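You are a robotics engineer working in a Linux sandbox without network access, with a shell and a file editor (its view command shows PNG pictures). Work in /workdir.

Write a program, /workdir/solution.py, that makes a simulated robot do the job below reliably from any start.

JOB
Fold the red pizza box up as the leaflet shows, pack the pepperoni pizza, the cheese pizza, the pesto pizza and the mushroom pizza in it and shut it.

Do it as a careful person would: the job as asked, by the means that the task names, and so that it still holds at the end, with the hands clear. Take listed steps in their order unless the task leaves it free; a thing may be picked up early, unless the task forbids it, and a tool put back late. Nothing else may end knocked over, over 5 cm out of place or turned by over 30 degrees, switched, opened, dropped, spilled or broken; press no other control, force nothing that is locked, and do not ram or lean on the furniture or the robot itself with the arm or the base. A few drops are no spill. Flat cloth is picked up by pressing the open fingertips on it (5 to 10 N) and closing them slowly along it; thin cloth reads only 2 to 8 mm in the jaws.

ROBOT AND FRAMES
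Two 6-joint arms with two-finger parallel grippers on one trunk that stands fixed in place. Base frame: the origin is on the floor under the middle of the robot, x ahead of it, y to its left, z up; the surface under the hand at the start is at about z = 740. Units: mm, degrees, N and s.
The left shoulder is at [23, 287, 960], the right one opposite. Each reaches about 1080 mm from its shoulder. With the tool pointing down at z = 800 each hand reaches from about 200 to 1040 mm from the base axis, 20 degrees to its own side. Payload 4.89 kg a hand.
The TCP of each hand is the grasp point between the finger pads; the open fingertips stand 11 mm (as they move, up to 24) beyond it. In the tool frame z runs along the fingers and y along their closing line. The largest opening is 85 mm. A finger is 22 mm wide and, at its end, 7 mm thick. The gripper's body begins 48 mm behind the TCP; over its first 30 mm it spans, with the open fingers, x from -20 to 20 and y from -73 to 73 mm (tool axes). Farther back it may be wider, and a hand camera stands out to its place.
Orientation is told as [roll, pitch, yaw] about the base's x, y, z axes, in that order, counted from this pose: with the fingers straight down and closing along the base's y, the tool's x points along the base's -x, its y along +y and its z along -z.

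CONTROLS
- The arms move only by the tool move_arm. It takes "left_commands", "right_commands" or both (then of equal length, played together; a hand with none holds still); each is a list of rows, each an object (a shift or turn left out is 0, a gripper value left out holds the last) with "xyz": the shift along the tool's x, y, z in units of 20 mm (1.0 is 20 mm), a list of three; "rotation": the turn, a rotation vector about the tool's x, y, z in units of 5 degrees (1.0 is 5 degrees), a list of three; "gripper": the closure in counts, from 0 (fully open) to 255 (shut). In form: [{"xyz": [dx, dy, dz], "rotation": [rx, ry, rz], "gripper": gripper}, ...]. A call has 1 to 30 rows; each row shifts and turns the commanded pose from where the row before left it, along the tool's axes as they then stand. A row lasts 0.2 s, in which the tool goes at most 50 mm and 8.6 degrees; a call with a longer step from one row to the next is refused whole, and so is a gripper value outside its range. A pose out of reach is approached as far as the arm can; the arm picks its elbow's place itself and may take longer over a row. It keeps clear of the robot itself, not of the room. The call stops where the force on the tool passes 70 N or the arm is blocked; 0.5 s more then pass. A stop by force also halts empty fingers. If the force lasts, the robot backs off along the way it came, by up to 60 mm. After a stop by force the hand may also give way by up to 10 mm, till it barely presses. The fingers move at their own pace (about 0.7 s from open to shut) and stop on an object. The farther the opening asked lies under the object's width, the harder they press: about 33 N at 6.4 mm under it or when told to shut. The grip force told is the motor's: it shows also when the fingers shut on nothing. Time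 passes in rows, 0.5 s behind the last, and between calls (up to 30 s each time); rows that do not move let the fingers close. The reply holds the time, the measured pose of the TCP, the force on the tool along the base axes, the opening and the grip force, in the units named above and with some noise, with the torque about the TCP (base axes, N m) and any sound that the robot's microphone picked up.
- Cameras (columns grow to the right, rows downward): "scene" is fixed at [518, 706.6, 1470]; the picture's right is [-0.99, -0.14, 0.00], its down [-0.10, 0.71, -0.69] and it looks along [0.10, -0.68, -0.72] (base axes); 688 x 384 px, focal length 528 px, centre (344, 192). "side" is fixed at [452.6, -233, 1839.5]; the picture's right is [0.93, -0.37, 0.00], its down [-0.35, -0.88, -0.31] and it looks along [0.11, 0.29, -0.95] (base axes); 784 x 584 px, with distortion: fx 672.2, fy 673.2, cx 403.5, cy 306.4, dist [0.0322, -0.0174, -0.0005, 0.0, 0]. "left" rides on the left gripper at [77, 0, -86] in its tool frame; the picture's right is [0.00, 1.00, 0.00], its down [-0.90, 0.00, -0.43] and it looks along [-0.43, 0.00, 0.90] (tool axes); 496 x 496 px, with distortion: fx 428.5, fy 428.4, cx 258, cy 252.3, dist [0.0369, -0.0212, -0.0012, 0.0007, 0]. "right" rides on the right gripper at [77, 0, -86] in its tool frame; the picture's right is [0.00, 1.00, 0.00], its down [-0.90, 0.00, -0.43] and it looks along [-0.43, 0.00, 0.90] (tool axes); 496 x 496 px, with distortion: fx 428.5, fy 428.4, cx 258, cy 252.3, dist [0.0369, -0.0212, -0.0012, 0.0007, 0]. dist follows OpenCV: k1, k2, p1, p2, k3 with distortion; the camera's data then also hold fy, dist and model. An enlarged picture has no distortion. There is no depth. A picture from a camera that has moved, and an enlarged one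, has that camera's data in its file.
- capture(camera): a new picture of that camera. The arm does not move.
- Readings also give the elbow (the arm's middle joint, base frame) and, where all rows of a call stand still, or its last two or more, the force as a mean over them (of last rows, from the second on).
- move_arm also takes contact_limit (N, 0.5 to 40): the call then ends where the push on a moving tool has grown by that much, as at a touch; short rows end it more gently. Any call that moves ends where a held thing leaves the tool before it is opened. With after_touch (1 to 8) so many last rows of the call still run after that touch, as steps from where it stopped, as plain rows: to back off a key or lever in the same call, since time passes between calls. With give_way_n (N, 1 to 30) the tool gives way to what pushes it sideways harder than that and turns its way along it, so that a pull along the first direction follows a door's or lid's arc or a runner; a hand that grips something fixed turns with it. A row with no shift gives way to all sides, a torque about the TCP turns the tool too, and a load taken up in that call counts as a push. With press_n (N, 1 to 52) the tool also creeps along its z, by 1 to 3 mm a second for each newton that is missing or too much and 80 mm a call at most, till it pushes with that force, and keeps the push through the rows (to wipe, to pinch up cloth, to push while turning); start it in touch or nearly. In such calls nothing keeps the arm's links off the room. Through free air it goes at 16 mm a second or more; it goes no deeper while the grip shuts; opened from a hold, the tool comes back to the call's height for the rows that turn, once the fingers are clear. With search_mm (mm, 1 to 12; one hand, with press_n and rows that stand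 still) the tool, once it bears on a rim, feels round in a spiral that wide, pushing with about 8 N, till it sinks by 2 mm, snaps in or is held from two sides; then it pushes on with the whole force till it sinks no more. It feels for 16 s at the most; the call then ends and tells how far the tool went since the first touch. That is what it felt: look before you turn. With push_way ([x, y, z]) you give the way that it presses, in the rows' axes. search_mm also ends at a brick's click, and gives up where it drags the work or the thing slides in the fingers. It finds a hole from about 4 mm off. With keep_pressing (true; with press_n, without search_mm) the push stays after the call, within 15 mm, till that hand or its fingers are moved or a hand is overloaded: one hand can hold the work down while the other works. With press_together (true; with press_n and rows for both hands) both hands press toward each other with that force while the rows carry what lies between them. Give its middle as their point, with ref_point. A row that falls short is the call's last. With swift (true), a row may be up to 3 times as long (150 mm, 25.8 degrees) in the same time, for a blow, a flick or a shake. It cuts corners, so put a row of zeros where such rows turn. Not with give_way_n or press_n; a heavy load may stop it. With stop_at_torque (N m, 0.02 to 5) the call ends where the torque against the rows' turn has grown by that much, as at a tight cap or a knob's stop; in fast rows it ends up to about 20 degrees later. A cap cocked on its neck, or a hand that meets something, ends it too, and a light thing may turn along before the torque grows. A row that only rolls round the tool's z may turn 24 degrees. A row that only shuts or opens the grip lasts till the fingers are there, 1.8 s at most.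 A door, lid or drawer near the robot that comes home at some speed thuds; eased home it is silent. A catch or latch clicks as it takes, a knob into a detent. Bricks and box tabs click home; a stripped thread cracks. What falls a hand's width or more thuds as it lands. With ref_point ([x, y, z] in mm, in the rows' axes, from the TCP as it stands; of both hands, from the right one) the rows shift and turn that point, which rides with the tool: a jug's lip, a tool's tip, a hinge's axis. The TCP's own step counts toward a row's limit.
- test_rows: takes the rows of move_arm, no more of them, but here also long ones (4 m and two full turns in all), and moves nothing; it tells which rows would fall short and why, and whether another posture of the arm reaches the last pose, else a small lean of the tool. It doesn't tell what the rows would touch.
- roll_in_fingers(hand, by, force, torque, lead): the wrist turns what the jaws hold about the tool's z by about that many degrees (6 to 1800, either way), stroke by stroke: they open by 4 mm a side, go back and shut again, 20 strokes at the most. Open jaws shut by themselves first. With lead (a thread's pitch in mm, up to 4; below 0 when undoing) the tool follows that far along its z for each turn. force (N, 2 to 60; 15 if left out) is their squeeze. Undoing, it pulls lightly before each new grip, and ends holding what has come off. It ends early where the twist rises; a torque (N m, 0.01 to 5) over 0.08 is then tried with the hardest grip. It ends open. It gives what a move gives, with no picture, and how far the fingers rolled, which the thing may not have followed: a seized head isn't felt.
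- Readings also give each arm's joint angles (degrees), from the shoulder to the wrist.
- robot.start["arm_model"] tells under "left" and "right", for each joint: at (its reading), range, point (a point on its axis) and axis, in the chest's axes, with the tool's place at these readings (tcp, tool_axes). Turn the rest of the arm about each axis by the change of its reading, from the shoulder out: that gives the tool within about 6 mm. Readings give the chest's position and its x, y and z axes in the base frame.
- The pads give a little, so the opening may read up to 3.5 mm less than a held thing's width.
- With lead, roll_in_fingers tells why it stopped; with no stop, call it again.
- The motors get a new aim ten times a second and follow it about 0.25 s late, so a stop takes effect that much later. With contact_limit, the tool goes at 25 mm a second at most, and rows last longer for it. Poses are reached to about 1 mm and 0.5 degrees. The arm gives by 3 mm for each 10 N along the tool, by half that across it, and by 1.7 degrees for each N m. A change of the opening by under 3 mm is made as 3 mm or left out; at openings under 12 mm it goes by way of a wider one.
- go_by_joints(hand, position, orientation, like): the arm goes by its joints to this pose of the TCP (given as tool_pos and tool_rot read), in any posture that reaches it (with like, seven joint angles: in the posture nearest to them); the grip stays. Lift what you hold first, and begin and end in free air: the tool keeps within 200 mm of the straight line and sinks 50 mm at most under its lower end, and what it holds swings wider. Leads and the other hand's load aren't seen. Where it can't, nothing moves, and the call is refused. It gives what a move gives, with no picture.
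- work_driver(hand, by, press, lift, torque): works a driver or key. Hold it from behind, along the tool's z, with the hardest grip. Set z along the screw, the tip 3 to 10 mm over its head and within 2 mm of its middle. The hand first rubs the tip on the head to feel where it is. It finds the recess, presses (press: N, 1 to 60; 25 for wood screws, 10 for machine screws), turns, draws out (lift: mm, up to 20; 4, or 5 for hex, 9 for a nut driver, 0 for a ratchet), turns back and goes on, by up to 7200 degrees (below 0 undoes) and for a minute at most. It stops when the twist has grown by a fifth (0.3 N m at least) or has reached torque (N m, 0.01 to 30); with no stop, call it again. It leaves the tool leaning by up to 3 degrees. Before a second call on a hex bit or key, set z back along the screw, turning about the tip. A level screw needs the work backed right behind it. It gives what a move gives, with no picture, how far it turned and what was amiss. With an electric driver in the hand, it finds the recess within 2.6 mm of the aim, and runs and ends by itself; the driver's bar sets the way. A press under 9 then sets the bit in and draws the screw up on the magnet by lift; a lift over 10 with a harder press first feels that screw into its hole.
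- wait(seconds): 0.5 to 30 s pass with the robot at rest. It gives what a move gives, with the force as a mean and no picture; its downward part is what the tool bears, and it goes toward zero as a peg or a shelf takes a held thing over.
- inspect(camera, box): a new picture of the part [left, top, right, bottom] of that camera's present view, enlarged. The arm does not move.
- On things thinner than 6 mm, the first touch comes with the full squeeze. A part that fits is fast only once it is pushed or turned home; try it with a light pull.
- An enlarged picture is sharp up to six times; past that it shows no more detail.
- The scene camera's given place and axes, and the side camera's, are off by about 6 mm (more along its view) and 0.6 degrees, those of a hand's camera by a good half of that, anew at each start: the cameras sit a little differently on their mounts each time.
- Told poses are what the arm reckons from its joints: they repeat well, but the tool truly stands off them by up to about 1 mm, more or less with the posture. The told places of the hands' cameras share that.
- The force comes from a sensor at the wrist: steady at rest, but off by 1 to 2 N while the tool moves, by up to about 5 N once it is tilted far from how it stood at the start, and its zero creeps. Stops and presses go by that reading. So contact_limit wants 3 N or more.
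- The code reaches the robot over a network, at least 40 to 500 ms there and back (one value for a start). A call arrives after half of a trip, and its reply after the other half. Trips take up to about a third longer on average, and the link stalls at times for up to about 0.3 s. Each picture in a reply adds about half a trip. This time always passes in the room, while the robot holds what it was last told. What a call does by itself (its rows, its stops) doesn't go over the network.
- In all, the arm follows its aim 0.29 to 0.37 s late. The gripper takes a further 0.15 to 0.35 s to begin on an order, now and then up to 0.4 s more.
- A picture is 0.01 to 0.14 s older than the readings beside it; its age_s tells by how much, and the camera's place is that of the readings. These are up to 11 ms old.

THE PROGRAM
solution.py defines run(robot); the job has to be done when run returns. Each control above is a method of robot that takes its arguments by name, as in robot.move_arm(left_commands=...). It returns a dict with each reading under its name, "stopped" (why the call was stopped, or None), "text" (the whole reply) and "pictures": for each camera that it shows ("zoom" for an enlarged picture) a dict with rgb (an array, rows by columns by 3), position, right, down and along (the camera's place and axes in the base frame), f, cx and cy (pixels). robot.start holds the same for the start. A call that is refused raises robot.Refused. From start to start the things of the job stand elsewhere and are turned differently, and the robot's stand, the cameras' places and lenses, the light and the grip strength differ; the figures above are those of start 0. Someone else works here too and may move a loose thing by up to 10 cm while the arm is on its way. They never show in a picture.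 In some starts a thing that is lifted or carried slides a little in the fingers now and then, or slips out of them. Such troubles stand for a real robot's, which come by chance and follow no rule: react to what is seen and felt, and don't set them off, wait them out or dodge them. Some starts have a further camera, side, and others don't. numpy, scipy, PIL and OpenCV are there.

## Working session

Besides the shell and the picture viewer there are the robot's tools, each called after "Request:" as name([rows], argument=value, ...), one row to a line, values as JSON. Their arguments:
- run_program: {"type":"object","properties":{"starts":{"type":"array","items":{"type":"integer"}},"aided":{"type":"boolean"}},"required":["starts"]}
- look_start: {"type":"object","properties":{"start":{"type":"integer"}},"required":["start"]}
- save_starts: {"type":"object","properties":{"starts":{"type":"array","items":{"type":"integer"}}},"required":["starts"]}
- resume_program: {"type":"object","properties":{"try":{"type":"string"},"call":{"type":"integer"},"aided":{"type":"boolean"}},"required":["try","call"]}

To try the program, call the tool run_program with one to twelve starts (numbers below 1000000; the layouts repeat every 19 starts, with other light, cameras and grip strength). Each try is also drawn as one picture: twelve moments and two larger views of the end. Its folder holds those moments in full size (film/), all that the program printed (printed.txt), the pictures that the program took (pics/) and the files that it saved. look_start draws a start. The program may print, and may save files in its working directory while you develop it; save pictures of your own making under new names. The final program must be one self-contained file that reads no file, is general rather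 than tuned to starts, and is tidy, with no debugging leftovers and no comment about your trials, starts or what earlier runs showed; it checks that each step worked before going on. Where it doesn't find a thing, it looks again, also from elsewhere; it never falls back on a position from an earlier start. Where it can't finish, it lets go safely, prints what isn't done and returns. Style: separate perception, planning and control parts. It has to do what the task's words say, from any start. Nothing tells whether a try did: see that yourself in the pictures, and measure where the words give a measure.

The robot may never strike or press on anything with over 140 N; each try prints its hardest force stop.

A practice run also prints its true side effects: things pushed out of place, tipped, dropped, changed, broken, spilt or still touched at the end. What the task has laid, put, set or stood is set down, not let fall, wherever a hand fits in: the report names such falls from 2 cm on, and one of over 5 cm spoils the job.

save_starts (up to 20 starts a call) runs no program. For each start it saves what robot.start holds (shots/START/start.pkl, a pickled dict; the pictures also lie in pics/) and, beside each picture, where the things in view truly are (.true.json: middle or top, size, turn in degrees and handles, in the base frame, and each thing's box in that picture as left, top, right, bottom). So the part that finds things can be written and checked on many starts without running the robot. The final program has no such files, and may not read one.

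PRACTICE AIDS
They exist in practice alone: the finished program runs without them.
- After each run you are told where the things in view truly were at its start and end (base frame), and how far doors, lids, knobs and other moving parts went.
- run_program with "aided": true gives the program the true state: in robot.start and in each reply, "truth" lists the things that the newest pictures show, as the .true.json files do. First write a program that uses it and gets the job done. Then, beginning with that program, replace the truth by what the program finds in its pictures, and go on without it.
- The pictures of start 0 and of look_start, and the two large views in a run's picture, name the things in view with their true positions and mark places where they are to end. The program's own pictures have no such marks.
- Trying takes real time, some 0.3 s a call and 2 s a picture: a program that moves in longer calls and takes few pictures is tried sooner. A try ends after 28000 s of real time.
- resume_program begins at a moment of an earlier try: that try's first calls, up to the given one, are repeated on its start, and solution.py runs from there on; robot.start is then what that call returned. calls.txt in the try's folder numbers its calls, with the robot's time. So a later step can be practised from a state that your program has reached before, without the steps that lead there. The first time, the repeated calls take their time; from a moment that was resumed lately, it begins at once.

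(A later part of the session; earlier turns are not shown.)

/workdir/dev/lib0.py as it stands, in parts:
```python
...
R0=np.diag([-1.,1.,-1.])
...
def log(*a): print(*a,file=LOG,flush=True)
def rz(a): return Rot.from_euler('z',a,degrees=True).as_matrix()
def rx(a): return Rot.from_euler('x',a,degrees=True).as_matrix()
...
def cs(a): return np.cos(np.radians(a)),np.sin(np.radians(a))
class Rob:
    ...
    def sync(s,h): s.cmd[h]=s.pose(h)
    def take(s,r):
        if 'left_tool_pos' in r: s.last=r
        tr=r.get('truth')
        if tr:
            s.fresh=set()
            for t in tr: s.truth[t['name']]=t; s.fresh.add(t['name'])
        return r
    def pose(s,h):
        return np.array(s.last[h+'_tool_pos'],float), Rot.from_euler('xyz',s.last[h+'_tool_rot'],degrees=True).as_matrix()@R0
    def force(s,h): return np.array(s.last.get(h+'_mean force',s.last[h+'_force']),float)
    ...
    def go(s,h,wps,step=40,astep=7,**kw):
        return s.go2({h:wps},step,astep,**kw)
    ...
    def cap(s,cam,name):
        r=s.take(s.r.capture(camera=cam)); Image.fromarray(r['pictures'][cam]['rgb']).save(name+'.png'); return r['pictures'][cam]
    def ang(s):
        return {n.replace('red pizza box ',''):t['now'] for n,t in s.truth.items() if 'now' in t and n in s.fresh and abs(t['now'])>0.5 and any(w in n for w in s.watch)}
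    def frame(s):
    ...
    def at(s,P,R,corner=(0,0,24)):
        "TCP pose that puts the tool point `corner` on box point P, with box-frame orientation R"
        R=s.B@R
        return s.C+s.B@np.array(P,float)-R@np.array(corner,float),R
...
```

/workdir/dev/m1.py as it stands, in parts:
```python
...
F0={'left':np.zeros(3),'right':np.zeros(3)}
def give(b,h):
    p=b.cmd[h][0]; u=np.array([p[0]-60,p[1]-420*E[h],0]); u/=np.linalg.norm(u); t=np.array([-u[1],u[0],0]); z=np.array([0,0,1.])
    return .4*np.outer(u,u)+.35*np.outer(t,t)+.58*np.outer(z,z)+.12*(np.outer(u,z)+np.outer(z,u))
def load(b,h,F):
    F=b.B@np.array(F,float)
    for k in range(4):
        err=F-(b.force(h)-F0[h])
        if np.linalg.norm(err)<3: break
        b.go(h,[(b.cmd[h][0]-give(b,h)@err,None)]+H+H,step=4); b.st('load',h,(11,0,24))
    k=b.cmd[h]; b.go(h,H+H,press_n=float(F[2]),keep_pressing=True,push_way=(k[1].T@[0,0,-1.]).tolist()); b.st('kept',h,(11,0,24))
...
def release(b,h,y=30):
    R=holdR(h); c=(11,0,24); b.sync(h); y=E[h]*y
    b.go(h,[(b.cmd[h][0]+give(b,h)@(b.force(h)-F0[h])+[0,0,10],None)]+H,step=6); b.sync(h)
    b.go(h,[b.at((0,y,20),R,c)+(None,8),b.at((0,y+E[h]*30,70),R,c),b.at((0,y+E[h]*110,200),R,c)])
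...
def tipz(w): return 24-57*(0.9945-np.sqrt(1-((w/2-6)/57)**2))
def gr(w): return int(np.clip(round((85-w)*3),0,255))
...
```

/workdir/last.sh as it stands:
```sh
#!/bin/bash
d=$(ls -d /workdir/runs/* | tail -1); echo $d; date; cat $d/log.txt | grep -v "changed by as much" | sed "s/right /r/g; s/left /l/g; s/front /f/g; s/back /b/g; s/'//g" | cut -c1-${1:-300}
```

Request:
resume_program(try="038_start3", call=217, aided=true)

```text
start 3: the program ran to its end; ended at 579 s after 24 calls; force stops 0; side effects: pizza box is still touched; picture: runs/039_start3/film.png
truly, at the start (base frame, mm): red pizza box middle [708.0, 80.0, 741.0], turned -15.0 degrees; pepperoni pizza middle [803.0, -313.0, 753.0], turned 124.0 degrees; red pizza box inside top [709.0, 81.0, 743.0], turned -15.0 degrees; cheese pizza middle [755.0, -239.0, 753.0], turned 164.0 degrees; pesto pizza middle [730.0, -361.0, 753.0], turned -156.0 degrees; mushroom pizza middle [681.0, -288.0, 753.0], turned -116.0 degrees; red pizza box left side middle [609.0, 106.0, 741.0], turned to 0.0 degrees (shut 90.0, open 0.0); red pizza box left back ear middle [637.0, 209.0, 741.0], turned to 0.0 degrees (shut 90.0, open 0.0); red pizza box left front ear middle [582.0, 1.0, 741.0], turned to -0.0 degrees (shut 90.0, open 0.0); pizza project tray middle [742.0, -300.0, 748.0], turned 124.0 degrees; red pizza box back wall middle [736.0, 183.0, 741.0], turned to -0.0 degrees (shut 90.0, open 0.0); red pizza box front wall middle [681.0, -24.0, 741.0], turned to -0.0 degrees (shut 90.0, open 0.0); red pizza box left lid wing middle [673.0, 308.0, 741.0], turned to 0.0 degrees (shut 90.0, open 0.0); red pizza box wall top middle [674.0, -47.0, 741.0], turned to -0.0 degrees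 (shut 90.0, open 0.0); red pizza box inner wall middle [668.0, -70.0, 741.0], turned to 0.0 degrees (shut 90.0, open 0.0); red pizza box lid middle [762.0, 282.0, 741.0], turned to 0.0 degrees (shut 90.0, open 0.0)
truly, at the end (base frame, mm): red pizza box middle [554.0, 49.0, 741.0], turned -1.0 degrees; pepperoni pizza middle [803.0, -313.0, 753.0], turned 124.0 degrees; red pizza box inside top [554.0, 51.0, 743.0], turned -1.0 degrees; cheese pizza middle [755.0, -239.0, 753.0], turned 164.0 degrees; pesto pizza middle [730.0, -361.0, 753.0], turned -156.0 degrees; mushroom pizza middle [681.0, -288.0, 753.0], turned -116.0 degrees; red pizza box back wall middle [557.0, 151.0, 755.0], turned to 42.5 degrees (shut 90.0, open 0.0); red pizza box lid flap middle [560.0, 274.0, 890.0], turned to 96.0 degrees (shut 90.0, open 0.0); red pizza box left back ear middle [498.0, 134.0, 762.0], turned to 90.6 degrees (shut 90.0, open 0.0); red pizza box right back ear middle [615.0, 132.0, 762.0], turned to 88.1 degrees (shut 90.0, open 0.0); red pizza box left side middle [472.0, 52.0, 762.0], turned to 89.0 degrees (shut 90.0, open 0.0); red pizza box right side middle [636.0, 47.0, 762.0], turned to 88.9 degrees (shut 90.0, open 0.0); red pizza box inner wall middle [552.0, -30.0, 762.0], turned to 90.1 degrees (shut 90.0, open 0.0); red pizza box wall top middle [552.0, -34.0, 783.0], turned to 88.9 degrees (shut 90.0, open 0.0); red pizza box front wall middle [552.0, -37.0, 762.0], turned to 89.3 degrees (shut 90.0, open 0.0); red pizza box left front ear middle [496.0, -33.0, 762.0], turned to 89.5 degrees (shut 90.0, open 0.0)
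truly, parts that move: red pizza box left side turns from 90 (shut) to 0 (open) degrees: 0 at the start, 0 to 89.1 on the way, 89 at the end; red pizza box left back ear turns from 90 (shut) to 0 (open) degrees: 0 at the start, 0 to 90.7 on the way, 90.6 at the end; red pizza box left front ear turns from 90 (shut) to 0 (open) degrees: -0 at the start, -0 to 89.5 on the way, 89.5 at the end; red pizza box back wall turns from 90 (shut) to 0 (open) degrees: -0 at the start, -0 to 82.6 on the way, 42.5 at the end; red pizza box front wall turns from 90 (shut) to 0 (open) degrees: -0 at the start, -0 to 89.4 on the way, 89.3 at the end; red pizza box left lid wing turns from 90 (shut) to 0 (open) degrees: 0 at the start, 0 to 97.3 on the way, 97.2 at the end; red pizza box wall top turns from 90 (shut) to 0 (open) degrees: -0 at the start, -0 to 90.8 on the way, 88.9 at the end; red pizza box inner wall turns from 90 (shut) to 0 (open) degrees: 0 at the start, 0 to 90.1 on the way, 90.1 at the end
```

```bash
cd /workdir; ./last.sh | cut -c1-220; tail -3 runs/039_start3/calls.txt
```

```text
/workdir/runs/039_start3
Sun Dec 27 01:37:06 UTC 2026
   in [ -0.  236.8 140.4] [ 1.  -0.9 -1.4] {bwall: 42.7, lid flap: 1.4} [-0.4  0.4] -0.3 0 70.8
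   shut [ -0.2 242.7 145.6] [-0.1 -1.3 -1.5] {bwall: 42.9, lid flap: 0.6} [-0.4  0.4] -0.3 0 2.9
   35 [ -0.1 245.3 140.8] [-1.4 -1.7 -0.7] {bwall: 39.9, lid flap: 34.3} [-0.4  0.4] -0.3 0 2.9
   70 [  0.  247.3 132.3] [0.1 0.2 1.5] {bwall: 36.8, lid flap: 69.0, rlid wing: 95.1, llid wing: 97.2} [0.6 0.4] -0.3 0 2.9
   100 [ -0.1 249.6 122. ] [-0.2  2.4  4.1] {bwall: 34.0, lid flap: 99.6, rlid wing: 95.1, llid wing: 97.2} [0.6 0.4] -0.3 0 2.9
   open [  0.5 234.  148.7] [ 0.3 -0.   0.7] {bwall: 42.9, lid flap: 56.2} [-0.4 -0.6] -0.3 0 29.9
   out [  0.1 223.1 218.5] [-0.   0.2  1.1] {bwall: 42.9, lid flap: 56.2} [-0.4 -0.6] -0.3 0 29.9
   in [ -0.3 188.3 124.3] [ 1.1 -1.1 -1.4] {bwall: 42.8, lid flap: 56.2, rlid wing: 95.0, llid wing: 97.2} [-0.4 -0.6] -0.3 0 80.3
   carry [ -0.1  75.9 194. ] [ 0.6 -0.4 -1. ] {bwall: 80.0, lid: 4.7, lid flap: 56.1, rlid wing: 95.0, llid wing: 97.2} [-0.4 -0.6] -0.3 0 80.9
   (56, 37, 62) [  0.1  85.  188.4] [1.7 0.  0.1] {bwall: 80.2, lid: 4.5, lid flap: 58.7, rlid wing: 95.0, llid wing: 97.2} [-0.4 -0.6] -0.3 0 62.3
   (70, 44, 57) [  0.1  83.9 184.8] [-0.4 -0.1 -0.8] {bwall: 81.7, lid: 2.6, lid flap: 71.0, rlid wing: 95.0, llid wing: 97.2} [-0.4 -0.6] -0.3 0 58.0
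   (85, 52, 52) [  0.5  84.4 180.8] [ 1.6  0.  -0.8] {bwall: 81.6, lid: 2.6, lid flap: 83.1, rlid wing: 95.0, llid wing: 97.2} [-0.4 -0.6] -0.3 0 52.8
   (100, 60, 45) [  0.3  85.7 176.8] [-1.3  0.5  0.5] {bwall: 81.2, lid: 3.0, lid flap: 96.2, rlid wing: 95.0, llid wing: 97.2} [-0.4 -0.6] -0.3 0 46.7
   (115, 69, 38) [  0.5  88.7 173.2] [0.1 0.9 0.1] {bwall: 81.2, lid: 2.8, lid flap: 111.6, rlid wing: 95.0, llid wing: 97.2} [-0.4 -0.6] -0.3 0 39.1
  # [stopped in row 4 (lhand): the held thing lthe tool; the commanded pose is now the measured one]
   (130, 79, 30) [  0.3  91.  169.3] [1.3 0.3 0.6] {bwall: 80.8, lid: 4.1, lid flap: 131.5, rlid wing: 95.0, llid wing: 97.2} [-0.4 -0.6] -0.3 0 29.6
   (142, 88, 22) [ -0.1  94.4 167.3] [ 2.3  0.4 -1.4] {bwall: 82.0, lid: 2.6, lid flap: 143.5, rlid wing: 95.0, llid wing: 97.2} [-0.4 -0.6] 0.7 0 22.3
   17 [ -0.2  96.6 166.8] [ 0.2  0.4 -0.1] {bwall: 82.6, lid: 2.0, lid flap: 153.5, rlid wing: 95.0, llid wing: 97.2} [-0.4 -0.6] 0.7 0 17.7
   13 [ -0.2  98.7 166.7] [ 0.2  0.3 -0.1] {bwall: 82.0, lid: 2.6, lid flap: 160.0, rlid wing: 95.0, llid wing: 97.2} [-0.4 -0.6] 0.7 0 13.9
   held [ -0.1  98.7 166.7] [-0.1  0.3 -0.1] {bwall: 81.9, lid: 2.7, lid flap: 160.1, rlid wing: 95.0, llid wing: 97.2} [-0.4 -0.6] 0.7 0 13.9
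   out [ -0.2 253.5 185.9] [-0.6 -0.4 -0.8] {bwall: 42.5, lid flap: 96.0} [-0.4 -0.6] 0.7 0 66.1
{bwall: 42.5, lid flap: 96.0}
239 578.4 s move_arm
240 578.5 s capture
241 578.9 s capture
```

```bash
cd /workdir; cat >> dev/m2.py <<'EOF'
def fronthold(b,h='right',F=15):
    R=rx(45)@rz(90)@R0
    k=R.T@np.array([0,1,1.])/2**.5*7+[0,0,24]
    P=lambda y,z: b.at((0,y,z),R,k)
    b.go(h,[(*P(-110,110),255),P(-87.8,52)]+H); F0[h]=b.force(h)
    b.go(h,[P(-87.8,35)],contact_limit=4); b.st('touch',h,k)
    b.go(h,[(b.cmd[h][0]-give(b,h)@[0,0,F-3],None)]+H+H); b.st('load',h,k)
    Q=b.cmd[h][1]; b.go(h,H+H,press_n=F,keep_pressing=True,push_way=(Q.T@[0,0,-1.]).tolist()); b.st('kept',h,k)
def shut(b,h='left',s=148):
    R=rx(-45)@rz(-90)@R0
    def P(psi,off=1.3):
        c,s_=cs(psi); e=np.array([0,c,s_]); n=np.array([0,-s_,c])
        O=np.array([0,86.7,1.3])+40.9*(e if psi<90 else np.array([0,0,1.]))
        k=np.array([0,0,24.]); k[0]=11*np.clip((R.T@n)[0]*5,-1,1)
        return b.at(O+s*e-off*n,R,k)
    st=lambda t: b.st(t,h)
    p=P(34); b.go(h,[(p[0]+b.B@[0,60,60],R,255),p]+H); st('in')
    for a0,a1 in((34,90),(90,120),(120,135),(135,150),(150,162),(162,168),(168,174),(174,178),(178,180),(180,182)):
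        r=b.go(h,[P(a) for a in np.linspace(a0,a1,int((a1-a0)/5)+2)[1:]]+H); st(a1)
    b.take(b.r.wait(seconds=8)); st('held')
    for a in (178,172,160,145,130):
        b.go(h,[P(a)]+H); st(a)
EOF
cat > dev/e21.py <<'EOF'
def run(robot):
    b=Rob(robot); b.cap('scene','e'); b.frame(); b.watch=['back wall','lid','flap']
    release(b,'right',y=-40); fronthold(b); b.cap('side','s'); b.frame(); shut(b)
    b.cap('scene','e2'); b.cap('left','l2'); log(b.ang())
EOF
cat dev/lib0.py dev/m1.py dev/m2.py dev/e21.py > solution.py
```

```text
(no output)
```

Request:
resume_program(try="039_start3", call=239, aided=true)

```text
start 3: the program ran to its end; ended at 630 s after 27 calls; force stops 0; side effects: pizza box lid is still touched; picture: runs/040_start3/film.png
truly, at the start (base frame, mm): red pizza box middle [708.0, 80.0, 741.0], turned -15.0 degrees; pepperoni pizza middle [803.0, -313.0, 753.0], turned 124.0 degrees; red pizza box inside top [709.0, 81.0, 743.0], turned -15.0 degrees; cheese pizza middle [755.0, -239.0, 753.0], turned 164.0 degrees; pesto pizza middle [730.0, -361.0, 753.0], turned -156.0 degrees; mushroom pizza middle [681.0, -288.0, 753.0], turned -116.0 degrees; red pizza box left side middle [609.0, 106.0, 741.0], turned to 0.0 degrees (shut 90.0, open 0.0); red pizza box left back ear middle [637.0, 209.0, 741.0], turned to 0.0 degrees (shut 90.0, open 0.0); red pizza box left front ear middle [582.0, 1.0, 741.0], turned to -0.0 degrees (shut 90.0, open 0.0); pizza project tray middle [742.0, -300.0, 748.0], turned 124.0 degrees; red pizza box back wall middle [736.0, 183.0, 741.0], turned to -0.0 degrees (shut 90.0, open 0.0); red pizza box front wall middle [681.0, -24.0, 741.0], turned to -0.0 degrees (shut 90.0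, open 0.0); red pizza box left lid wing middle [673.0, 308.0, 741.0], turned to 0.0 degrees (shut 90.0, open 0.0); red pizza box wall top middle [674.0, -47.0, 741.0], turned to -0.0 degrees (shut 90.0, open 0.0); red pizza box inner wall middle [668.0, -70.0, 741.0], turned to 0.0 degrees (shut 90.0, open 0.0); red pizza box lid middle [762.0, 282.0, 741.0], turned to 0.0 degrees (shut 90.0, open 0.0)
truly, at the end (base frame, mm): red pizza box middle [555.0, 53.0, 741.0], turned -2.0 degrees; pepperoni pizza middle [803.0, -313.0, 753.0], turned 124.0 degrees; red pizza box inside top [555.0, 54.0, 743.0], turned -2.0 degrees; cheese pizza middle [755.0, -239.0, 753.0], turned 164.0 degrees; pesto pizza middle [730.0, -361.0, 753.0], turned -156.0 degrees; mushroom pizza middle [681.0, -288.0, 753.0], turned -116.0 degrees; red pizza box front wall middle [552.0, -34.0, 762.0], turned to 89.3 degrees (shut 90.0, open 0.0); red pizza box wall top middle [552.0, -31.0, 783.0], turned to 88.5 degrees (shut 90.0, open 0.0); red pizza box lid flap middle [554.0, 29.0, 887.0], turned to 95.6 degrees (shut 90.0, open 0.0); red pizza box lid middle [557.0, 96.0, 840.0], turned to 61.6 degrees (shut 90.0, open 0.0); red pizza box left lid wing middle [481.0, 86.0, 831.0], turned to 97.1 degrees (shut 90.0, open 0.0); red pizza box right lid wing middle [632.0, 80.0, 831.0], turned to 95.0 degrees (shut 90.0, open 0.0); red pizza box left side middle [474.0, 56.0, 762.0], turned to 89.3 degrees (shut 90.0, open 0.0); red pizza box right side middle [637.0, 49.0, 762.0], turned to 89.3 degrees (shut 90.0, open 0.0); red pizza box back wall middle [559.0, 146.0, 761.0], turned to 71.8 degrees (shut 90.0, open 0.0); red pizza box left back ear middle [500.0, 139.0, 762.0], turned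 to 88.0 degrees (shut 90.0, open 0.0)
truly, parts that move: red pizza box left side turns from 90 (shut) to 0 (open) degrees: 0 at the start, 0 to 89.3 on the way, 89.3 at the end; red pizza box left back ear turns from 90 (shut) to 0 (open) degrees: 0 at the start, 0 to 90.6 on the way, 88 at the end; red pizza box left front ear turns from 90 (shut) to 0 (open) degrees: -0 at the start, -0 to 89.5 on the way, 89.5 at the end; red pizza box back wall turns from 90 (shut) to 0 (open) degrees: -0 at the start, -0 to 82.6 on the way, 71.8 at the end; red pizza box front wall turns from 90 (shut) to 0 (open) degrees: -0 at the start, -0 to 89.7 on the way, 89.3 at the end; red pizza box left lid wing turns from 90 (shut) to 0 (open) degrees: 0 at the start, 0 to 97.2 on the way, 97.1 at the end; red pizza box wall top turns from 90 (shut) to 0 (open) degrees: -0 at the start, -0 to 88.9 on the way, 88.5 at the end; red pizza box inner wall turns from 90 (shut) to 0 (open) degrees: 0 at the start, 0 to 90.5 on the way, 90.5 at the end
```

```bash
cd /workdir; ./last.sh | cut -c1-220; tail -3 runs/040_start3/calls.txt
```

```text
/workdir/runs/040_start3
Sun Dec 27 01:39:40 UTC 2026
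  OFF r[ -2.    0.4 -16.5] [24.3, 42.1, 0.0, 104.0, 163.2, 59.0, -59.5]
   touch [  0.1 -87.4  42.8] [ 0.6 -0.4 -0.1] {lid flap: 96.0, rlid wing: 95.0, llid wing: 97.2} [-0.4  0.6] -0.5 0 0.0
   load [ -0.3 -89.4  40.1] [ 0.4 -2.6  7.9] {lid flap: 96.0, rlid wing: 95.0, llid wing: 97.2} [-0.4  0.6] -0.5 0 0.0
   kept [ -0.9 -88.1  30.5] [ 0.4 -1.3  3.3] {lid flap: 96.0, rlid wing: 95.0, llid wing: 97.2} [-0.5  3.6] -0.5 0 0.0
   in [  0.8 251.6  97.2] [ 0.3 -0.8 -1.3] {lid flap: 96.0, rlid wing: 95.0, llid wing: 97.2} [-0.3  0.1] -0.5 0 0.0
   90 [ -0.1  95.7 181.4] [ 0.4 -0.4 -0.9] {lid flap: 95.9, lid: 5.7, rlid wing: 95.0, llid wing: 97.2} [-0.3 -0.9] 0.5 0 0.0
   120 [  0.4  21.5 162.4] [ 0.4 -0.3 -0.4] {lid flap: 95.9, lid: 29.2, rlid wing: 95.0, llid wing: 97.2} [-0.3 -0.9] -0.5 0 0.0
   135 [  0.2 -17.2 146.5] [ 0.2  0.2 -0.3] {lid flap: 95.9, lid: 43.5, rlid wing: 95.0, llid wing: 97.2} [-0.3  0.1] -0.5 5 0.0
   150 [ -0.  -48.6 124.1] [ 0.2  0.1 -0.3] {lid flap: 95.8, lid: 59.6, rlid wing: 95.0, llid wing: 97.2} [-0.3  1.1] -0.5 11 0.0
   162 [  0.7 -61.7  95.7] [ 0.2 -0.4 -0.2] {lid flap: 95.7, lid: 71.8, rlid wing: 95.0, llid wing: 97.2} [ 0.7 -0.8] -0.5 0 0.0
   168 [  0.1 -65.4  81.7] [ 0.6 -0.6 -0.2] {lid flap: 95.7, lid: 77.5, rlid wing: 95.0, llid wing: 97.2} [ 0.7 -0.8] -0.5 0 0.0
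   174 [  0.2 -68.2  65.8] [ 0.3 -0.8 -0.3] {lid flap: 95.7, lid: 83.8, rlid wing: 95.0, llid wing: 97.2} [ 0.7 -0.8] -0.5 0 0.0
   178 [  0.5 -69.   55.8] [ 0.2 -0.6 -0.2] {lid flap: 95.7, lid: 87.7, rlid wing: 95.0, llid wing: 97.2} [0.7 0.2] -0.5 0 0.0
   180 [  0.6 -68.8  50.5] [ 0.5 -0.7 -0.3] {lid flap: 95.6, lid: 89.7, rlid wing: 95.0, llid wing: 97.2} [0.7 0.2] -0.5 0 0.0
   182 [  0.4 -69.   45.6] [ 0.2 -0.8  0.3] {lid flap: 95.6, lid: 91.6, rlid wing: 95.0, llid wing: 97.2} [0.7 0.2] -0.5 0 0.0
   held [  0.4 -69.   45.6] [ 0.2 -0.6 -0.2] {lid flap: 95.6, lid: 91.6, rlid wing: 95.0, llid wing: 97.2} [0.7 0.2] -0.5 0 0.0
   178 [  0.3 -68.9  55.6] [ 0.3 -0.4 -1.1] {lid flap: 95.6, lid: 89.0, rlid wing: 95.0, llid wing: 97.2} [0.7 0.2] -0.5 0 0.0
   172 [ -0.3 -67.9  70.7] [ 0.2 -0.1 -1. ] {lid flap: 95.6, lid: 86.0, rlid wing: 95.0, llid wing: 97.2} [0.7 0.2] -0.5 0 0.0
   160 [  0.1 -59.7 101.1] [-0.1 -0.2 -1.1] {lid flap: 95.6, lid: 76.2, rlid wing: 95.0, llid wing: 97.2} [0.7 0.2] -0.5 0 0.0
   145 [  0.2 -40.6 134.3] [-0.1 -0.1 -0.9] {lid flap: 95.6, lid: 65.7, rlid wing: 95.0, llid wing: 97.1} [0.7 0.2] -0.5 0 0.0
   130 [  0.   -4.1 152.2] [-0.  -0.3 -1.3] {lid flap: 95.6, lid: 61.6, rlid wing: 95.0, llid wing: 97.1} [0.7 0.2] -0.5 0 0.0
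{bwall: 71.8, lid flap: 95.6, lid: 61.6, rlid wing: 95.0, llid wing: 97.1}
264 629.4 s move_arm
265 629.5 s capture
266 629.8 s capture
```

```bash
cd /workdir; sed -n 217,230p runs/039_start3/calls.txt; cat >> dev/m2.py <<'EOF'
def pack(b,name,spot,h='right',W=49):
    c=np.array(b.truth[name]['centre'],float); c[2]=747.5
    R=b.B@rz(45)@R0
    T=lambda p,w: np.array(p)+[0,0,tipz(w)]
    b.go(h,[(T(c+[0,0,90],66),R,gr(68)),(T(c,52),R)]+H); log('down',b.force(h))
    for w in (56,W):
        r=b.go(h,[(None,None,gr(w))]+H+H); log(w,r[h+'_grip_width'],r[h+'_grasp_force'],b.force(h))
    q=b.C+b.B@np.array([spot[0],spot[1],5.1])
    r=b.go(h,[(T(c+[0,0,44],52),R),(T(q+[0,0,46],52),R),(T(q+[0,0,4],52),R)]+H); log('over',r[h+'_grip_width'],r[h+'_grasp_force'],b.force(h),b.truth[name]['centre'])
    r=b.go(h,[(T(q-[0,0,3],52),R)],contact_limit=3); log(b.pose(h)[0]-T(q,52))
    b.go(h,[(None,None,gr(64))]+H+H+[(T(q+[0,0,90],52),R)])
EOF
cat > dev/e22.py <<'EOF'
def run(robot):
    b=Rob(robot); b.cap('scene','e'); b.frame(); b.watch=['back wall','lid','flap']
    b.go('left',[b.at((0,330,280),rx(-30)@R0)])
    release(b,'right',y=-40); b.cap('side','s'); b.frame(); log(b.fresh)
    for n,sp,W in (('pepperoni',(31,33),50.5),('cheese',(-31,33),49),('pesto',(31,-29),47),('mushroom',(-31,-29),49)):
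        pack(b,n+' pizza',sp,W=W)
    b.go('right',[b.at((-40,-150,250),R0)]); b.cap('right','r'); b.cap('side','s')
EOF
cat dev/lib0.py dev/m1.py dev/m2.py dev/e22.py > solution.py
```

```text
217 521.5 s capture
218 521.6 s capture
219 524.0 s move_arm
220 526.1 s move_arm
221 528.3 s move_arm
222 530.5 s move_arm
223 532.6 s move_arm
224 536.2 s wait
225 540.4 s move_arm
226 542.0 s move_arm
227 545.5 s move_arm
228 548.3 s move_arm
229 550.0 s move_arm
230 552.0 s move_arm
```

Request:
resume_program(try="039_start3", call=226, aided=true)

```text
start 3: the program ran to its end; ended at 618 s after 32 calls; force stops 0; side effects: none; picture: runs/041_start3/film.png
truly, at the start (base frame, mm): red pizza box middle [708.0, 80.0, 741.0], turned -15.0 degrees; pepperoni pizza middle [803.0, -313.0, 753.0], turned 124.0 degrees; red pizza box inside top [709.0, 81.0, 743.0], turned -15.0 degrees; cheese pizza middle [755.0, -239.0, 753.0], turned 164.0 degrees; pesto pizza middle [730.0, -361.0, 753.0], turned -156.0 degrees; mushroom pizza middle [681.0, -288.0, 753.0], turned -116.0 degrees; red pizza box left side middle [609.0, 106.0, 741.0], turned to 0.0 degrees (shut 90.0, open 0.0); red pizza box left back ear middle [637.0, 209.0, 741.0], turned to 0.0 degrees (shut 90.0, open 0.0); red pizza box left front ear middle [582.0, 1.0, 741.0], turned to -0.0 degrees (shut 90.0, open 0.0); pizza project tray middle [742.0, -300.0, 748.0], turned 124.0 degrees; red pizza box back wall middle [736.0, 183.0, 741.0], turned to -0.0 degrees (shut 90.0, open 0.0); red pizza box front wall middle [681.0, -24.0, 741.0], turned to -0.0 degrees (shut 90.0, open 0.0); red pizza box left lid wing middle [673.0, 308.0, 741.0], turned to 0.0 degrees (shut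 90.0, open 0.0); red pizza box wall top middle [674.0, -47.0, 741.0], turned to -0.0 degrees (shut 90.0, open 0.0); red pizza box inner wall middle [668.0, -70.0, 741.0], turned to 0.0 degrees (shut 90.0, open 0.0); red pizza box lid middle [762.0, 282.0, 741.0], turned to 0.0 degrees (shut 90.0, open 0.0)
truly, at the end (base frame, mm): red pizza box middle [554.0, 50.0, 741.0], turned -2.0 degrees; pepperoni pizza middle [587.0, 83.0, 751.0], turned 124.0 degrees; red pizza box inside top [554.0, 51.0, 743.0], turned -2.0 degrees; cheese pizza middle [746.0, -291.0, 753.0], turned -171.0 degrees; pesto pizza middle [583.0, 20.0, 751.0], turned -161.0 degrees; mushroom pizza middle [523.0, 23.0, 751.0], turned -116.0 degrees; red pizza box lid flap middle [561.0, 284.0, 896.0], turned to 56.2 degrees (shut 90.0, open 0.0); red pizza box wall top middle [552.0, -34.0, 783.0], turned to 88.9 degrees (shut 90.0, open 0.0); red pizza box left front ear middle [496.0, -32.0, 762.0], turned to 89.5 degrees (shut 90.0, open 0.0); red pizza box front wall middle [552.0, -37.0, 762.0], turned to 89.3 degrees (shut 90.0, open 0.0); red pizza box inner wall middle [552.0, -30.0, 762.0], turned to 90.1 degrees (shut 90.0, open 0.0); red pizza box lid middle [559.0, 227.0, 825.0], turned to 0.1 degrees (shut 90.0, open 0.0); red pizza box right lid wing middle [635.0, 216.0, 838.0], turned to 95.0 degrees (shut 90.0, open 0.0); red pizza box left lid wing middle [484.0, 220.0, 838.0], turned to 97.2 degrees (shut 90.0, open 0.0); red pizza box left side middle [472.0, 52.0, 762.0], turned to 89.0 degrees (shut 90.0, open 0.0); red pizza box right side middle [636.0, 47.0, 762.0], turned to 89.0 degrees (shut 90.0, open 0.0)
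truly, parts that move: red pizza box left side turns from 90 (shut) to 0 (open) degrees: 0 at the start, 0 to 89.1 on the way, 89 at the end; red pizza box left back ear turns from 90 (shut) to 0 (open) degrees: 0 at the start, 0 to 90.6 on the way, 90.6 at the end; red pizza box left front ear turns from 90 (shut) to 0 (open) degrees: -0 at the start, -0 to 89.5 on the way, 89.5 at the end; red pizza box back wall turns from 90 (shut) to 0 (open) degrees: -0 at the start, -0 to 42.9 on the way, 42.5 at the end; red pizza box front wall turns from 90 (shut) to 0 (open) degrees: -0 at the start, -0 to 89.3 on the way, 89.3 at the end; red pizza box left lid wing turns from 90 (shut) to 0 (open) degrees: 0 at the start, 0 to 97.2 on the way, 97.2 at the end; red pizza box wall top turns from 90 (shut) to 0 (open) degrees: -0 at the start, -0 to 88.9 on the way, 88.9 at the end; red pizza box inner wall turns from 90 (shut) to 0 (open) degrees: 0 at the start, 0 to 90.1 on the way, 90.1 at the end
```

```bash
cd /workdir; ./last.sh | cut -c1-220; tail -3 runs/041_start3/calls.txt
```

```text
/workdir/runs/041_start3
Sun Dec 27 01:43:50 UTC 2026
  OFF r[ -1.8   0.3 -16.3] [24.3, 42.1, 0.0, 103.7, 162.6, 59.0, -59.5]
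{red pizza box fwall, cheese pizza, red pizza box lside, red pizza box inside, red pizza box, red pizza box wall top, red pizza box inner wall, mushroom pizza, red pizza box lbear, pepperoni pizza, red pizza box lfear, r
down [ 0.3 -0.4 -0.1]
56 56.0 0.1 [ 0.  -0.6  0.3]
50.5 51.3 1.6 [ 0.1 -0.6  0.4]
over 51.3 1.3 [ 0.2 -0.3  0.1] [587.0, 83.0, 755.0]
[-0.5 -0.1 -2.2]
down [ 0.4 -0.4  0.1]
56 56.3 0.1 [ 0.1 -0.4  0.5]
49 49.3 0.0 [ 0.1 -0.4  0.5]
over 49.3 0.0 [ 0.2 -0.2  0.1] [746.0, -291.0, 753.0]
[-0.9 -0.7 -1.7]
down [ 0.3 -0.5  0.2]
56 56.3 0.1 [ 0.2 -0.4  0.5]
47 51.9 19.7 [ 0.2 -0.4  0.5]
over 51.6 18.8 [ 0.2 -0.2  0. ] [583.0, 20.0, 755.0]
[0. 1. 0.]
down [ 0.3 -0.3 -0.1]
56 56.3 0.0 [ 0.1 -0.2  0.2]
49 51.9 17.5 [-0.1 -0.3  0.4]
over 51.9 17.4 [ 0.3 -0.2  0.1] [523.0, 23.0, 755.0]
[-0.1  1.   0.5]
256 617.4 s move_arm
257 617.5 s capture
258 617.8 s capture
```

```bash
cd /workdir; python - <<'EOF'
s=open('dev/m2.py').read()
s=s.replace("""R=rx(45)@rz(90)@R0
    k=R.T@np.array([0,1,1.])/2**.5*7+[0,0,24]""","""R=rx(18)@rz(90)@R0
    k=np.array([0,0,24.])""")
s+='''
def close(b):
    h='left'; R=rx(-45)@rz(-90)@R0
    def P(psi,s,off=1.3):
        c,s_=cs(psi); e=np.array([0,c,s_]); n=np.array([0,-s_,c])
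        O=np.array([0,86.7,1.3])+40.9*(e if psi<90 else np.array([0,0,1.]))
        k=np.array([0,0,24.]); k[0]=11*np.clip((R.T@n)[0]*5,-1,1)
        return b.at(O+s*e-off*n,R,k)
    st=lambda t: b.st(t,h)
    p=P(34,148); b.go(h,[(p[0]+b.B@[0,60,60],R,255),p]+H); st('in')
    S=lambda a: np.interp(a,[95,145],[148,85])
    for a0,a1 in((34,90),(90,120),(120,150)):
        r=b.go(h,[P(a,S(a)) for a in np.linspace(a0,a1,int((a1-a0)/5)+2)[1:]]+H); st(a1)
    h='right'; b.sync(h)
    b.go(h,[(b.cmd[h][0]+[0,0,12],None,255,5)]); b.sync(h)
    O=np.array([0,86.7,42.2])
    ax=lambda f:(np.array([0,-cs(f)[0],cs(f)[1]]),np.array([0,-cs(f)[1],-cs(f)[0]]))
    def U(f,s,w,t=8,up=0):
        e,n=ax(f); return (*b.at(O+s*e-(1.3+up)*n,rx(t)@R0,(0,w/2,tipz(w))),gr(w))
    def L(f,a,w=50,r=18,dy=0):
        e,n=ax(f); c,s_=cs(a); u,v=r*c+1.3*s_,r*s_-1.3*c
        t=np.degrees(np.arcsin((v+1.3)/w))-f
        return (*b.at(O+(163+u)*e+v*n+[0,dy,0],rx(t)@R0,(0,-w/2,tipz(w))),gr(w))
    b.go(h,[b.at((0,-135,110),rx(18)@rz(90)@R0),b.at((0,-125,170),rx(18)@rz(90)@R0),U(30,128,85,up=50),U(30,128,85,up=5),U(24,128,85)]+H); st('U')
    Q=rx(-20)@rz(-90)@R0; k=(-11,0,24)
    b.go('left',[P(150,85,30),b.at((0,110,80),Q,k),b.at((0,100,33),Q,k)])
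    b.go(h,[U(19,128,85),U(14,128,85)]+H); st('U14')
    b.go('left',[b.at((0,88.3,33),Q,k)]+H,step=5); b.st('stop','left',k)
    b.go(h,[U(14,128,w,5) for w in (75,66,58)]+H+[L(14,56)]+H); st('L')
    kk=(0,-25,tipz(50))
    for a in (70,85,100):
        b.go(h,[L(14,a-7,dy=(a-56)*.1),L(14,a,dy=(a-56)*.13)]+H); b.st(a,h,kk)
    b.cap('left','l1')
    for f in (12,10,8):
        b.go(h,[L(f,100,dy=6)]+H); b.st(f,h,kk)
    b.go(h,[L(8,100,dy=0),L(8,85),U(8,135,64,0)]+H); st('free')
    for f in (5,2,0,-1,-2,-3):
        b.go(h,[U(f,135,64,-6)]+H); b.st(f,h,(0,32,tipz(64)))
    b.take(b.r.wait(seconds=3))
    b.go(h,[U(0,135,64,-6,up=80)]+H); st('up')
    b.go('left',[b.at((0,100,33),Q,k),b.at((0,140,120),Q,k)]); st('up')
    for i in range(3): b.take(b.r.wait(seconds=20)); st('wait')
'''
open('dev/m2.py','w').write(s)
EOF
cat > dev/e23.py <<'EOF'
def run(robot):
    b=Rob(robot); b.frame(); b.watch=['back wall','lid','flap']
    fronthold(b,F=12); b.cap('scene','e'); b.frame(); close(b)
    b.cap('scene','e2'); b.cap('left','l2'); log(b.ang())
EOF
cat dev/lib0.py dev/m1.py dev/m2.py dev/e23.py > solution.py
```

```text
(no output)
```

Request:
resume_program(try="041_start3", call=258, aided=true)

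```text
start 3: the program ran to its end; ended at 745 s after 37 calls; force stops 0; side effects: none; picture: runs/042_start3/film.png
truly, at the start (base frame, mm): red pizza box middle [708.0, 80.0, 741.0], turned -15.0 degrees; pepperoni pizza middle [803.0, -313.0, 753.0], turned 124.0 degrees; red pizza box inside top [709.0, 81.0, 743.0], turned -15.0 degrees; cheese pizza middle [755.0, -239.0, 753.0], turned 164.0 degrees; pesto pizza middle [730.0, -361.0, 753.0], turned -156.0 degrees; mushroom pizza middle [681.0, -288.0, 753.0], turned -116.0 degrees; red pizza box left side middle [609.0, 106.0, 741.0], turned to 0.0 degrees (shut 90.0, open 0.0); red pizza box left back ear middle [637.0, 209.0, 741.0], turned to 0.0 degrees (shut 90.0, open 0.0); red pizza box left front ear middle [582.0, 1.0, 741.0], turned to -0.0 degrees (shut 90.0, open 0.0); pizza project tray middle [742.0, -300.0, 748.0], turned 124.0 degrees; red pizza box back wall middle [736.0, 183.0, 741.0], turned to -0.0 degrees (shut 90.0, open 0.0); red pizza box front wall middle [681.0, -24.0, 741.0], turned to -0.0 degrees (shut 90.0, open 0.0); red pizza box left lid wing middle [673.0, 308.0, 741.0], turned to 0.0 degrees (shut 90.0, open 0.0); red pizza box wall top middle [674.0, -47.0, 741.0], turned to -0.0 degrees (shut 90.0, open 0.0); red pizza box inner wall middle [668.0, -70.0, 741.0], turned to 0.0 degrees (shut 90.0, open 0.0); red pizza box lid middle [762.0, 282.0, 741.0], turned to 0.0 degrees (shut 90.0, open 0.0)
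truly, at the end (base frame, mm): red pizza box middle [554.0, 43.0, 741.0], turned -2.0 degrees; pepperoni pizza middle [587.0, 77.0, 751.0], turned 124.0 degrees; red pizza box inside top [554.0, 45.0, 743.0], turned -2.0 degrees; cheese pizza middle [746.0, -291.0, 753.0], turned -171.0 degrees; pesto pizza middle [583.0, 12.0, 751.0], turned -156.0 degrees; mushroom pizza middle [522.0, 16.0, 751.0], turned -111.0 degrees; red pizza box wall top middle [552.0, -40.0, 783.0], turned to 88.9 degrees (shut 90.0, open 0.0); red pizza box inner wall middle [552.0, -36.0, 762.0], turned to 90.1 degrees (shut 90.0, open 0.0); red pizza box front wall middle [552.0, -44.0, 762.0], turned to 89.3 degrees (shut 90.0, open 0.0); red pizza box lid flap middle [552.0, -32.0, 760.0], turned to 84.5 degrees (shut 90.0, open 0.0); red pizza box lid middle [554.0, 50.0, 779.0], turned to 95.0 degrees (shut 90.0, open 0.0); red pizza box left front ear middle [496.0, -38.0, 762.0], turned to 89.5 degrees (shut 90.0, open 0.0); red pizza box back wall middle [557.0, 131.0, 762.0], turned to 87.1 degrees (shut 90.0, open 0.0); red pizza box left back ear middle [498.0, 128.0, 762.0], turned to 89.4 degrees (shut 90.0, open 0.0); red pizza box right back ear middle [615.0, 125.0, 762.0], turned to 89.4 degrees (shut 90.0, open 0.0); red pizza box right lid wing middle [630.0, 46.0, 764.0], turned to 94.6 degrees (shut 90.0, open 0.0)
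truly, parts that move: red pizza box left side turns from 90 (shut) to 0 (open) degrees: 0 at the start, 0 to 89 on the way, 89 at the end; red pizza box left back ear turns from 90 (shut) to 0 (open) degrees: 0 at the start, 0 to 90.6 on the way, 89.4 at the end; red pizza box left front ear turns from 90 (shut) to 0 (open) degrees: -0 at the start, -0 to 89.5 on the way, 89.5 at the end; red pizza box back wall turns from 90 (shut) to 0 (open) degrees: -0 at the start, -0 to 90.6 on the way, 87.1 at the end; red pizza box front wall turns from 90 (shut) to 0 (open) degrees: -0 at the start, -0 to 89.3 on the way, 89.3 at the end; red pizza box left lid wing turns from 90 (shut) to 0 (open) degrees: 0 at the start, 0 to 97.2 on the way, 96.7 at the end; red pizza box wall top turns from 90 (shut) to 0 (open) degrees: -0 at the start, -0 to 88.9 on the way, 88.9 at the end; red pizza box inner wall turns from 90 (shut) to 0 (open) degrees: 0 at the start, 0 to 90.1 on the way, 90.1 at the end
```

```bash
cd /workdir; ./last.sh | sed 's/, rlid wing: 95.., llid wing: 97..//' | cut -c1-220; tail -3 runs/042_start3/calls.txt
```

```text
/workdir/runs/042_start3
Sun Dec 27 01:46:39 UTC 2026
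   touch [ -0.2 -88.1  43.2] [ 0.7 -0.2  1. ] {lid flap: 56.2, llid wing: 97.2, bwall: 42.5} [-0.4  0.4] -0.3 0 0.0
   load [ -0.2 -88.   42.9] [ 0.4  0.6 10.4] {lid flap: 56.2, llid wing: 97.2, bwall: 42.5} [-0.4  0.4] -0.3 0 0.0
   kept [ -0.2 -88.1  42.9] [ 0.2  0.5 11.7] {lid flap: 56.2, llid wing: 97.2, bwall: 42.5} [-0.4  0.4] -0.3 0 0.0
   in [ -0.5 252.3  99.3] [ 0.7 -0.4 -1.4] {lid flap: 56.2} [-0.4  0.2] -0.5 0 0.0
   90 [ -0.2  96.5 183.3] [ 0.6 -0.2 -0.8] {lid flap: 56.1, lid: 5.7, bwall: 85.2} [-0.4  0.2] -0.5 0 0.0
   120 [  0.   37.8 137.3] [0.3 0.2 0.1] {lid flap: 55.9, lid: 28.7, bwall: 90.6} [-0.4  0.2] -0.5 0 0.0
   150 [-0.   6.3 94.9] [0.6 0.4 0. ] {lid flap: 55.9, lid: 58.5, bwall: 90.6} [-0.4  0.2] -0.5 0 0.0
  OFF r[-0.7 -0.6 -5.2] [17.9, 28.8, 0.0, 111.4, 146.7, 73.1, -69.4]
   U [  0.3 -69.2  77.6] [0.7 0.  0.7] {lid flap: 55.9, lid: 64.4, bwall: 90.6} [-0.4 -0.8] -0.5 0 85.3
   U14 [  0.3 -76.9  55.7] [ 0.2 -0.1  0.9] {lid flap: 55.9, lid: 74.8, bwall: 90.6} [-0.4 -0.8] -0.5 0 85.3
   stop [-0.2 88.4 33.9] [-0.  -0.2 -0.3] {lid flap: 55.9, lid: 74.8, bwall: 90.6} [-0.4 -0.8] -0.5 0 0.0
   L [ -0.2 -60.5  69.4] [ 0.2 -0.4  0.5] {lid flap: 56.3, lid: 76.7, bwall: 89.2} [-0.4 -0.8] -0.5 0 49.9
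   70 [  0.4 -80.6  68. ] [ 0.5 -2.4  1. ] {lid flap: 71.8, lid: 77.3, bwall: 88.2} [-0.4 -0.8] 0.5 0 49.9
   85 [  0.1 -74.9  66.2] [ 0.1 -4.   1.2] {lid flap: 89.2, lid: 78.2, bwall: 87.2} [-0.4 -0.8] -0.5 0 50.5
   100 [ -0.3 -69.4  64.6] [ 0.6 -5.4  1.4] {lid flap: 106.0, lid: 79.6, bwall: 86.0} [-0.4 -0.8] -0.5 0 50.5
   12 [ -0.1 -69.8  59.4] [ 0.3 -4.5  1.3] {lid flap: 108.2, lid: 81.8, bwall: 85.6} [-0.4 -0.8] -0.5 0 50.5
   10 [ -0.1 -70.3  53.6] [ 0.5 -4.3  1.1] {lid flap: 108.6, lid: 83.5, rlid wing: 94.9, llid wing: 97.1, bwall: 85.8} [-0.4 -0.8] -0.5 0 50.5
   8 [ -0.6 -70.1  48.2] [ 0.8 -4.8  1. ] {lid flap: 110.2, lid: 85.3, rlid wing: 94.8, llid wing: 97.0, bwall: 86.1} [-0.4 -0.8] -0.5 0 50.5
   free [  0.  -78.5  57. ] [ 0.1 -0.4  0.3] {lid flap: 89.2, lid: 85.7, rlid wing: 94.8, llid wing: 97.0, bwall: 86.1} [-0.2 -6.8] -0.5 0 64.1
   5 [ -0.2 -46.8  56.1] [ 0.2 -0.8  1.7] {lid flap: 88.9, lid: 88.2, rlid wing: 94.7, llid wing: 96.8, bwall: 86.4} [-0.2 -6.8] -0.5 0 64.1
   2 [ -0.1 -47.5  48.6] [-0.  -0.3  1.6] {lid flap: 87.5, lid: 91.3, rlid wing: 94.7, llid wing: 96.8, bwall: 86.8} [-0.2 -6.8] -0.5 0 64.4
   0 [  0.  -47.6  44. ] [-0.3 -0.9  2.2] {lid flap: 86.2, lid: 93.2, rlid wing: 94.6, llid wing: 96.7, bwall: 86.9} [-0.2 -6.8] -0.5 0 64.1
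   -1 [  0.1 -47.6  41.5] [-0.2 -1.   2.7] {lid flap: 85.2, lid: 94.2, rlid wing: 94.6, llid wing: 96.7, bwall: 87.0} [-0.2 -6.8] -0.5 0 64.1
   -2 [  0.2 -47.7  39.7] [-0.1 -0.8  2.6] {lid flap: 84.5, lid: 95.0, rlid wing: 94.6, llid wing: 96.7, bwall: 87.1} [-0.2 -6.8] -0.5 0 64.4
   -3 [  0.1 -47.1  39. ] [-0.6  0.1  5.9] {lid flap: 84.5, lid: 95.0, rlid wing: 94.6, llid wing: 96.7, bwall: 87.1} [-0.2 -6.8] -0.5 0 64.7
   up [  0.8 -80.  121.5] [-0.3 -0.6  0.4] {lid flap: 84.5, lid: 95.0, rlid wing: 94.6, llid wing: 96.7, bwall: 87.1} [-0.2 -6.8] -0.5 0 64.1
   up [  0.8 -79.8 121.4] [-0.1 -0.4  0. ] {lid flap: 84.5, lid: 95.0, rlid wing: 94.6, llid wing: 96.7, bwall: 87.1} [-0.2 -6.8] -0.5 0 64.1
   wait [  0.8 -79.9 121.4] [-0.1 -0.4 -0.1] {lid flap: 84.5, lid: 95.0, rlid wing: 94.6, llid wing: 96.7, bwall: 87.1} [-0.2 -6.8] -0.5 0 64.1
   wait [  0.8 -80.  121.4] [-0.1 -0.3 -0.1] {lid flap: 84.5, lid: 95.0, rlid wing: 94.6, llid wing: 96.7, bwall: 87.1} [-0.2 -6.8] -0.5 0 64.1
   wait [  0.8 -80.  121.4] [-0.1 -0.3 -0.1] {lid flap: 84.5, lid: 95.0, rlid wing: 94.6, llid wing: 96.7, bwall: 87.1} [-0.2 -6.8] -0.5 0 64.1
{lid flap: 84.5, lid: 95.0, rlid wing: 94.6, llid wing: 96.7, bwall: 87.1}
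293 744.3 s wait
294 744.4 s capture
295 744.7 s capture
```

```bash
cd /workdir; python -c "
from PIL import Image
W=Image.new('RGB',(1680,496))
x=0
for n in ['e2','l1','l2']:
    i=Image.open('runs/042_start3/'+n+'.png'); W.paste(i,(x,0)); x+=i.size[0]
W.save('pics/m.png')
"; python - <<'EOF'
import pickle,numpy as np
s=pickle.load(open('/workdir/shots/3/start.pkl','rb'))
print([k for k in s]); 
import json
print(json.dumps(s['arm_model'],default=lambda a:np.round(a,3).tolist())[:2500])
print({k:(v if k!='rgb' else v.shape) for k,v in s['pictures']['left'].items()})
EOF
```

```text
['stopped', 'text', 't', 'left_tool_pos', 'left_tool_rot', 'left_force', 'left_torque', 'left_grip_width', 'left_grasp_force', 'left_joint angles', 'left_elbow', 'right_tool_pos', 'right_tool_rot', 'right_force', 'right_torque', 'right_grip_width', 'right_grasp_force', 'right_joint angles', 'right_elbow', 'chest position', 'chest axes', 'pictures', 'arm_model']
{"left": {"at": [16.62, 8.16, 0.0, 92.45, 100.64, 89.94, 16.71], "range": [[-170.0, 170.0], [-95.0, 112.0], [0.0, 0.0], [2.0, 164.0], [-66.0, 273.0], [-170.0, 170.0], [-175.0, 175.0]], "point": [[60.0, 420.0, 0.0], [20.5, 287.8, 0.0], [20.5, 287.8, 0.0], [115.8, 396.0, 420.7], [485.0, 285.8, 348.6], [448.7, 164.1, 348.6], [544.5, 135.4, 248.6]], "axis": [[0.0, 0.0, -1.0], [0.286, 0.9582, 0.0], [0.0, 0.0, 0.0], [0.286, 0.9582, 0.0], [-0.286, -0.9582, 0.0], [0.9582, -0.286, 0.0007], [-0.0003, 0.0011, 1.0]], "slides": [false, false, false, false, false, false, false], "tcp": [544.6, 135.3, 106.6], "tool_axes": [[-1.0, -0.0015, -0.0003], [-0.0015, 1.0, -0.0011], [0.0003, -0.0011, -1.0]]}, "right": {"at": [-17.54, -4.36, 0.0, 113.01, 108.68, 90.02, -17.52], "range": [[-170.0, 170.0], [-95.0, 112.0], [0.0, 0.0], [2.0, 164.0], [-66.0, 273.0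], [-170.0, 170.0], [-175.0, 175.0]], "point": [[60.0, -420.0, 0.0], [101.6, -288.4, 0.0], [101.6, -288.4, 0.0], [31.3, -403.6, 423.8], [385.4, -515.5, 298.5], [423.7, -394.4, 298.5], [519.1, -424.6, 198.5]], "axis": [[0.0, 0.0, 1.0], [0.3014, 0.9535, 0.0], [0.0, 0.0, 0.0], [0.3014, 0.9535, 0.0], [-0.3014, -0.9535, 0.0], [-0.9535, 0.3014, -0.0006], [0.0005, -0.0005, -1.0]], "slides": [false, false, false, false, false, false, false], "tcp": [519.2, -424.7, 56.5], "tool_axes": [[-1.0, 0.0004, -0.0005], [0.0004, 1.0, -0.0005], [0.0005, -0.0005, -1.0]]}}
{'position': array([ 466.7,  135.1, 1153.3]), 'right': array([-3.3e-03,  1.0e+00,  6.0e-04]), 'down': array([0.9029, 0.0028, 0.4297]), 'along': array([ 0.4297,  0.002 , -0.9029]), 'f': 428.5, 'cx': 258.0, 'cy': 252.3, 'fy': 428.4, 'dist': array([ 0.0369, -0.0212, -0.0012,  0.0007,  0.    ]), 'model': 'radial', 'age_s': 0.043, 'rgb': (496, 496, 3)}
```

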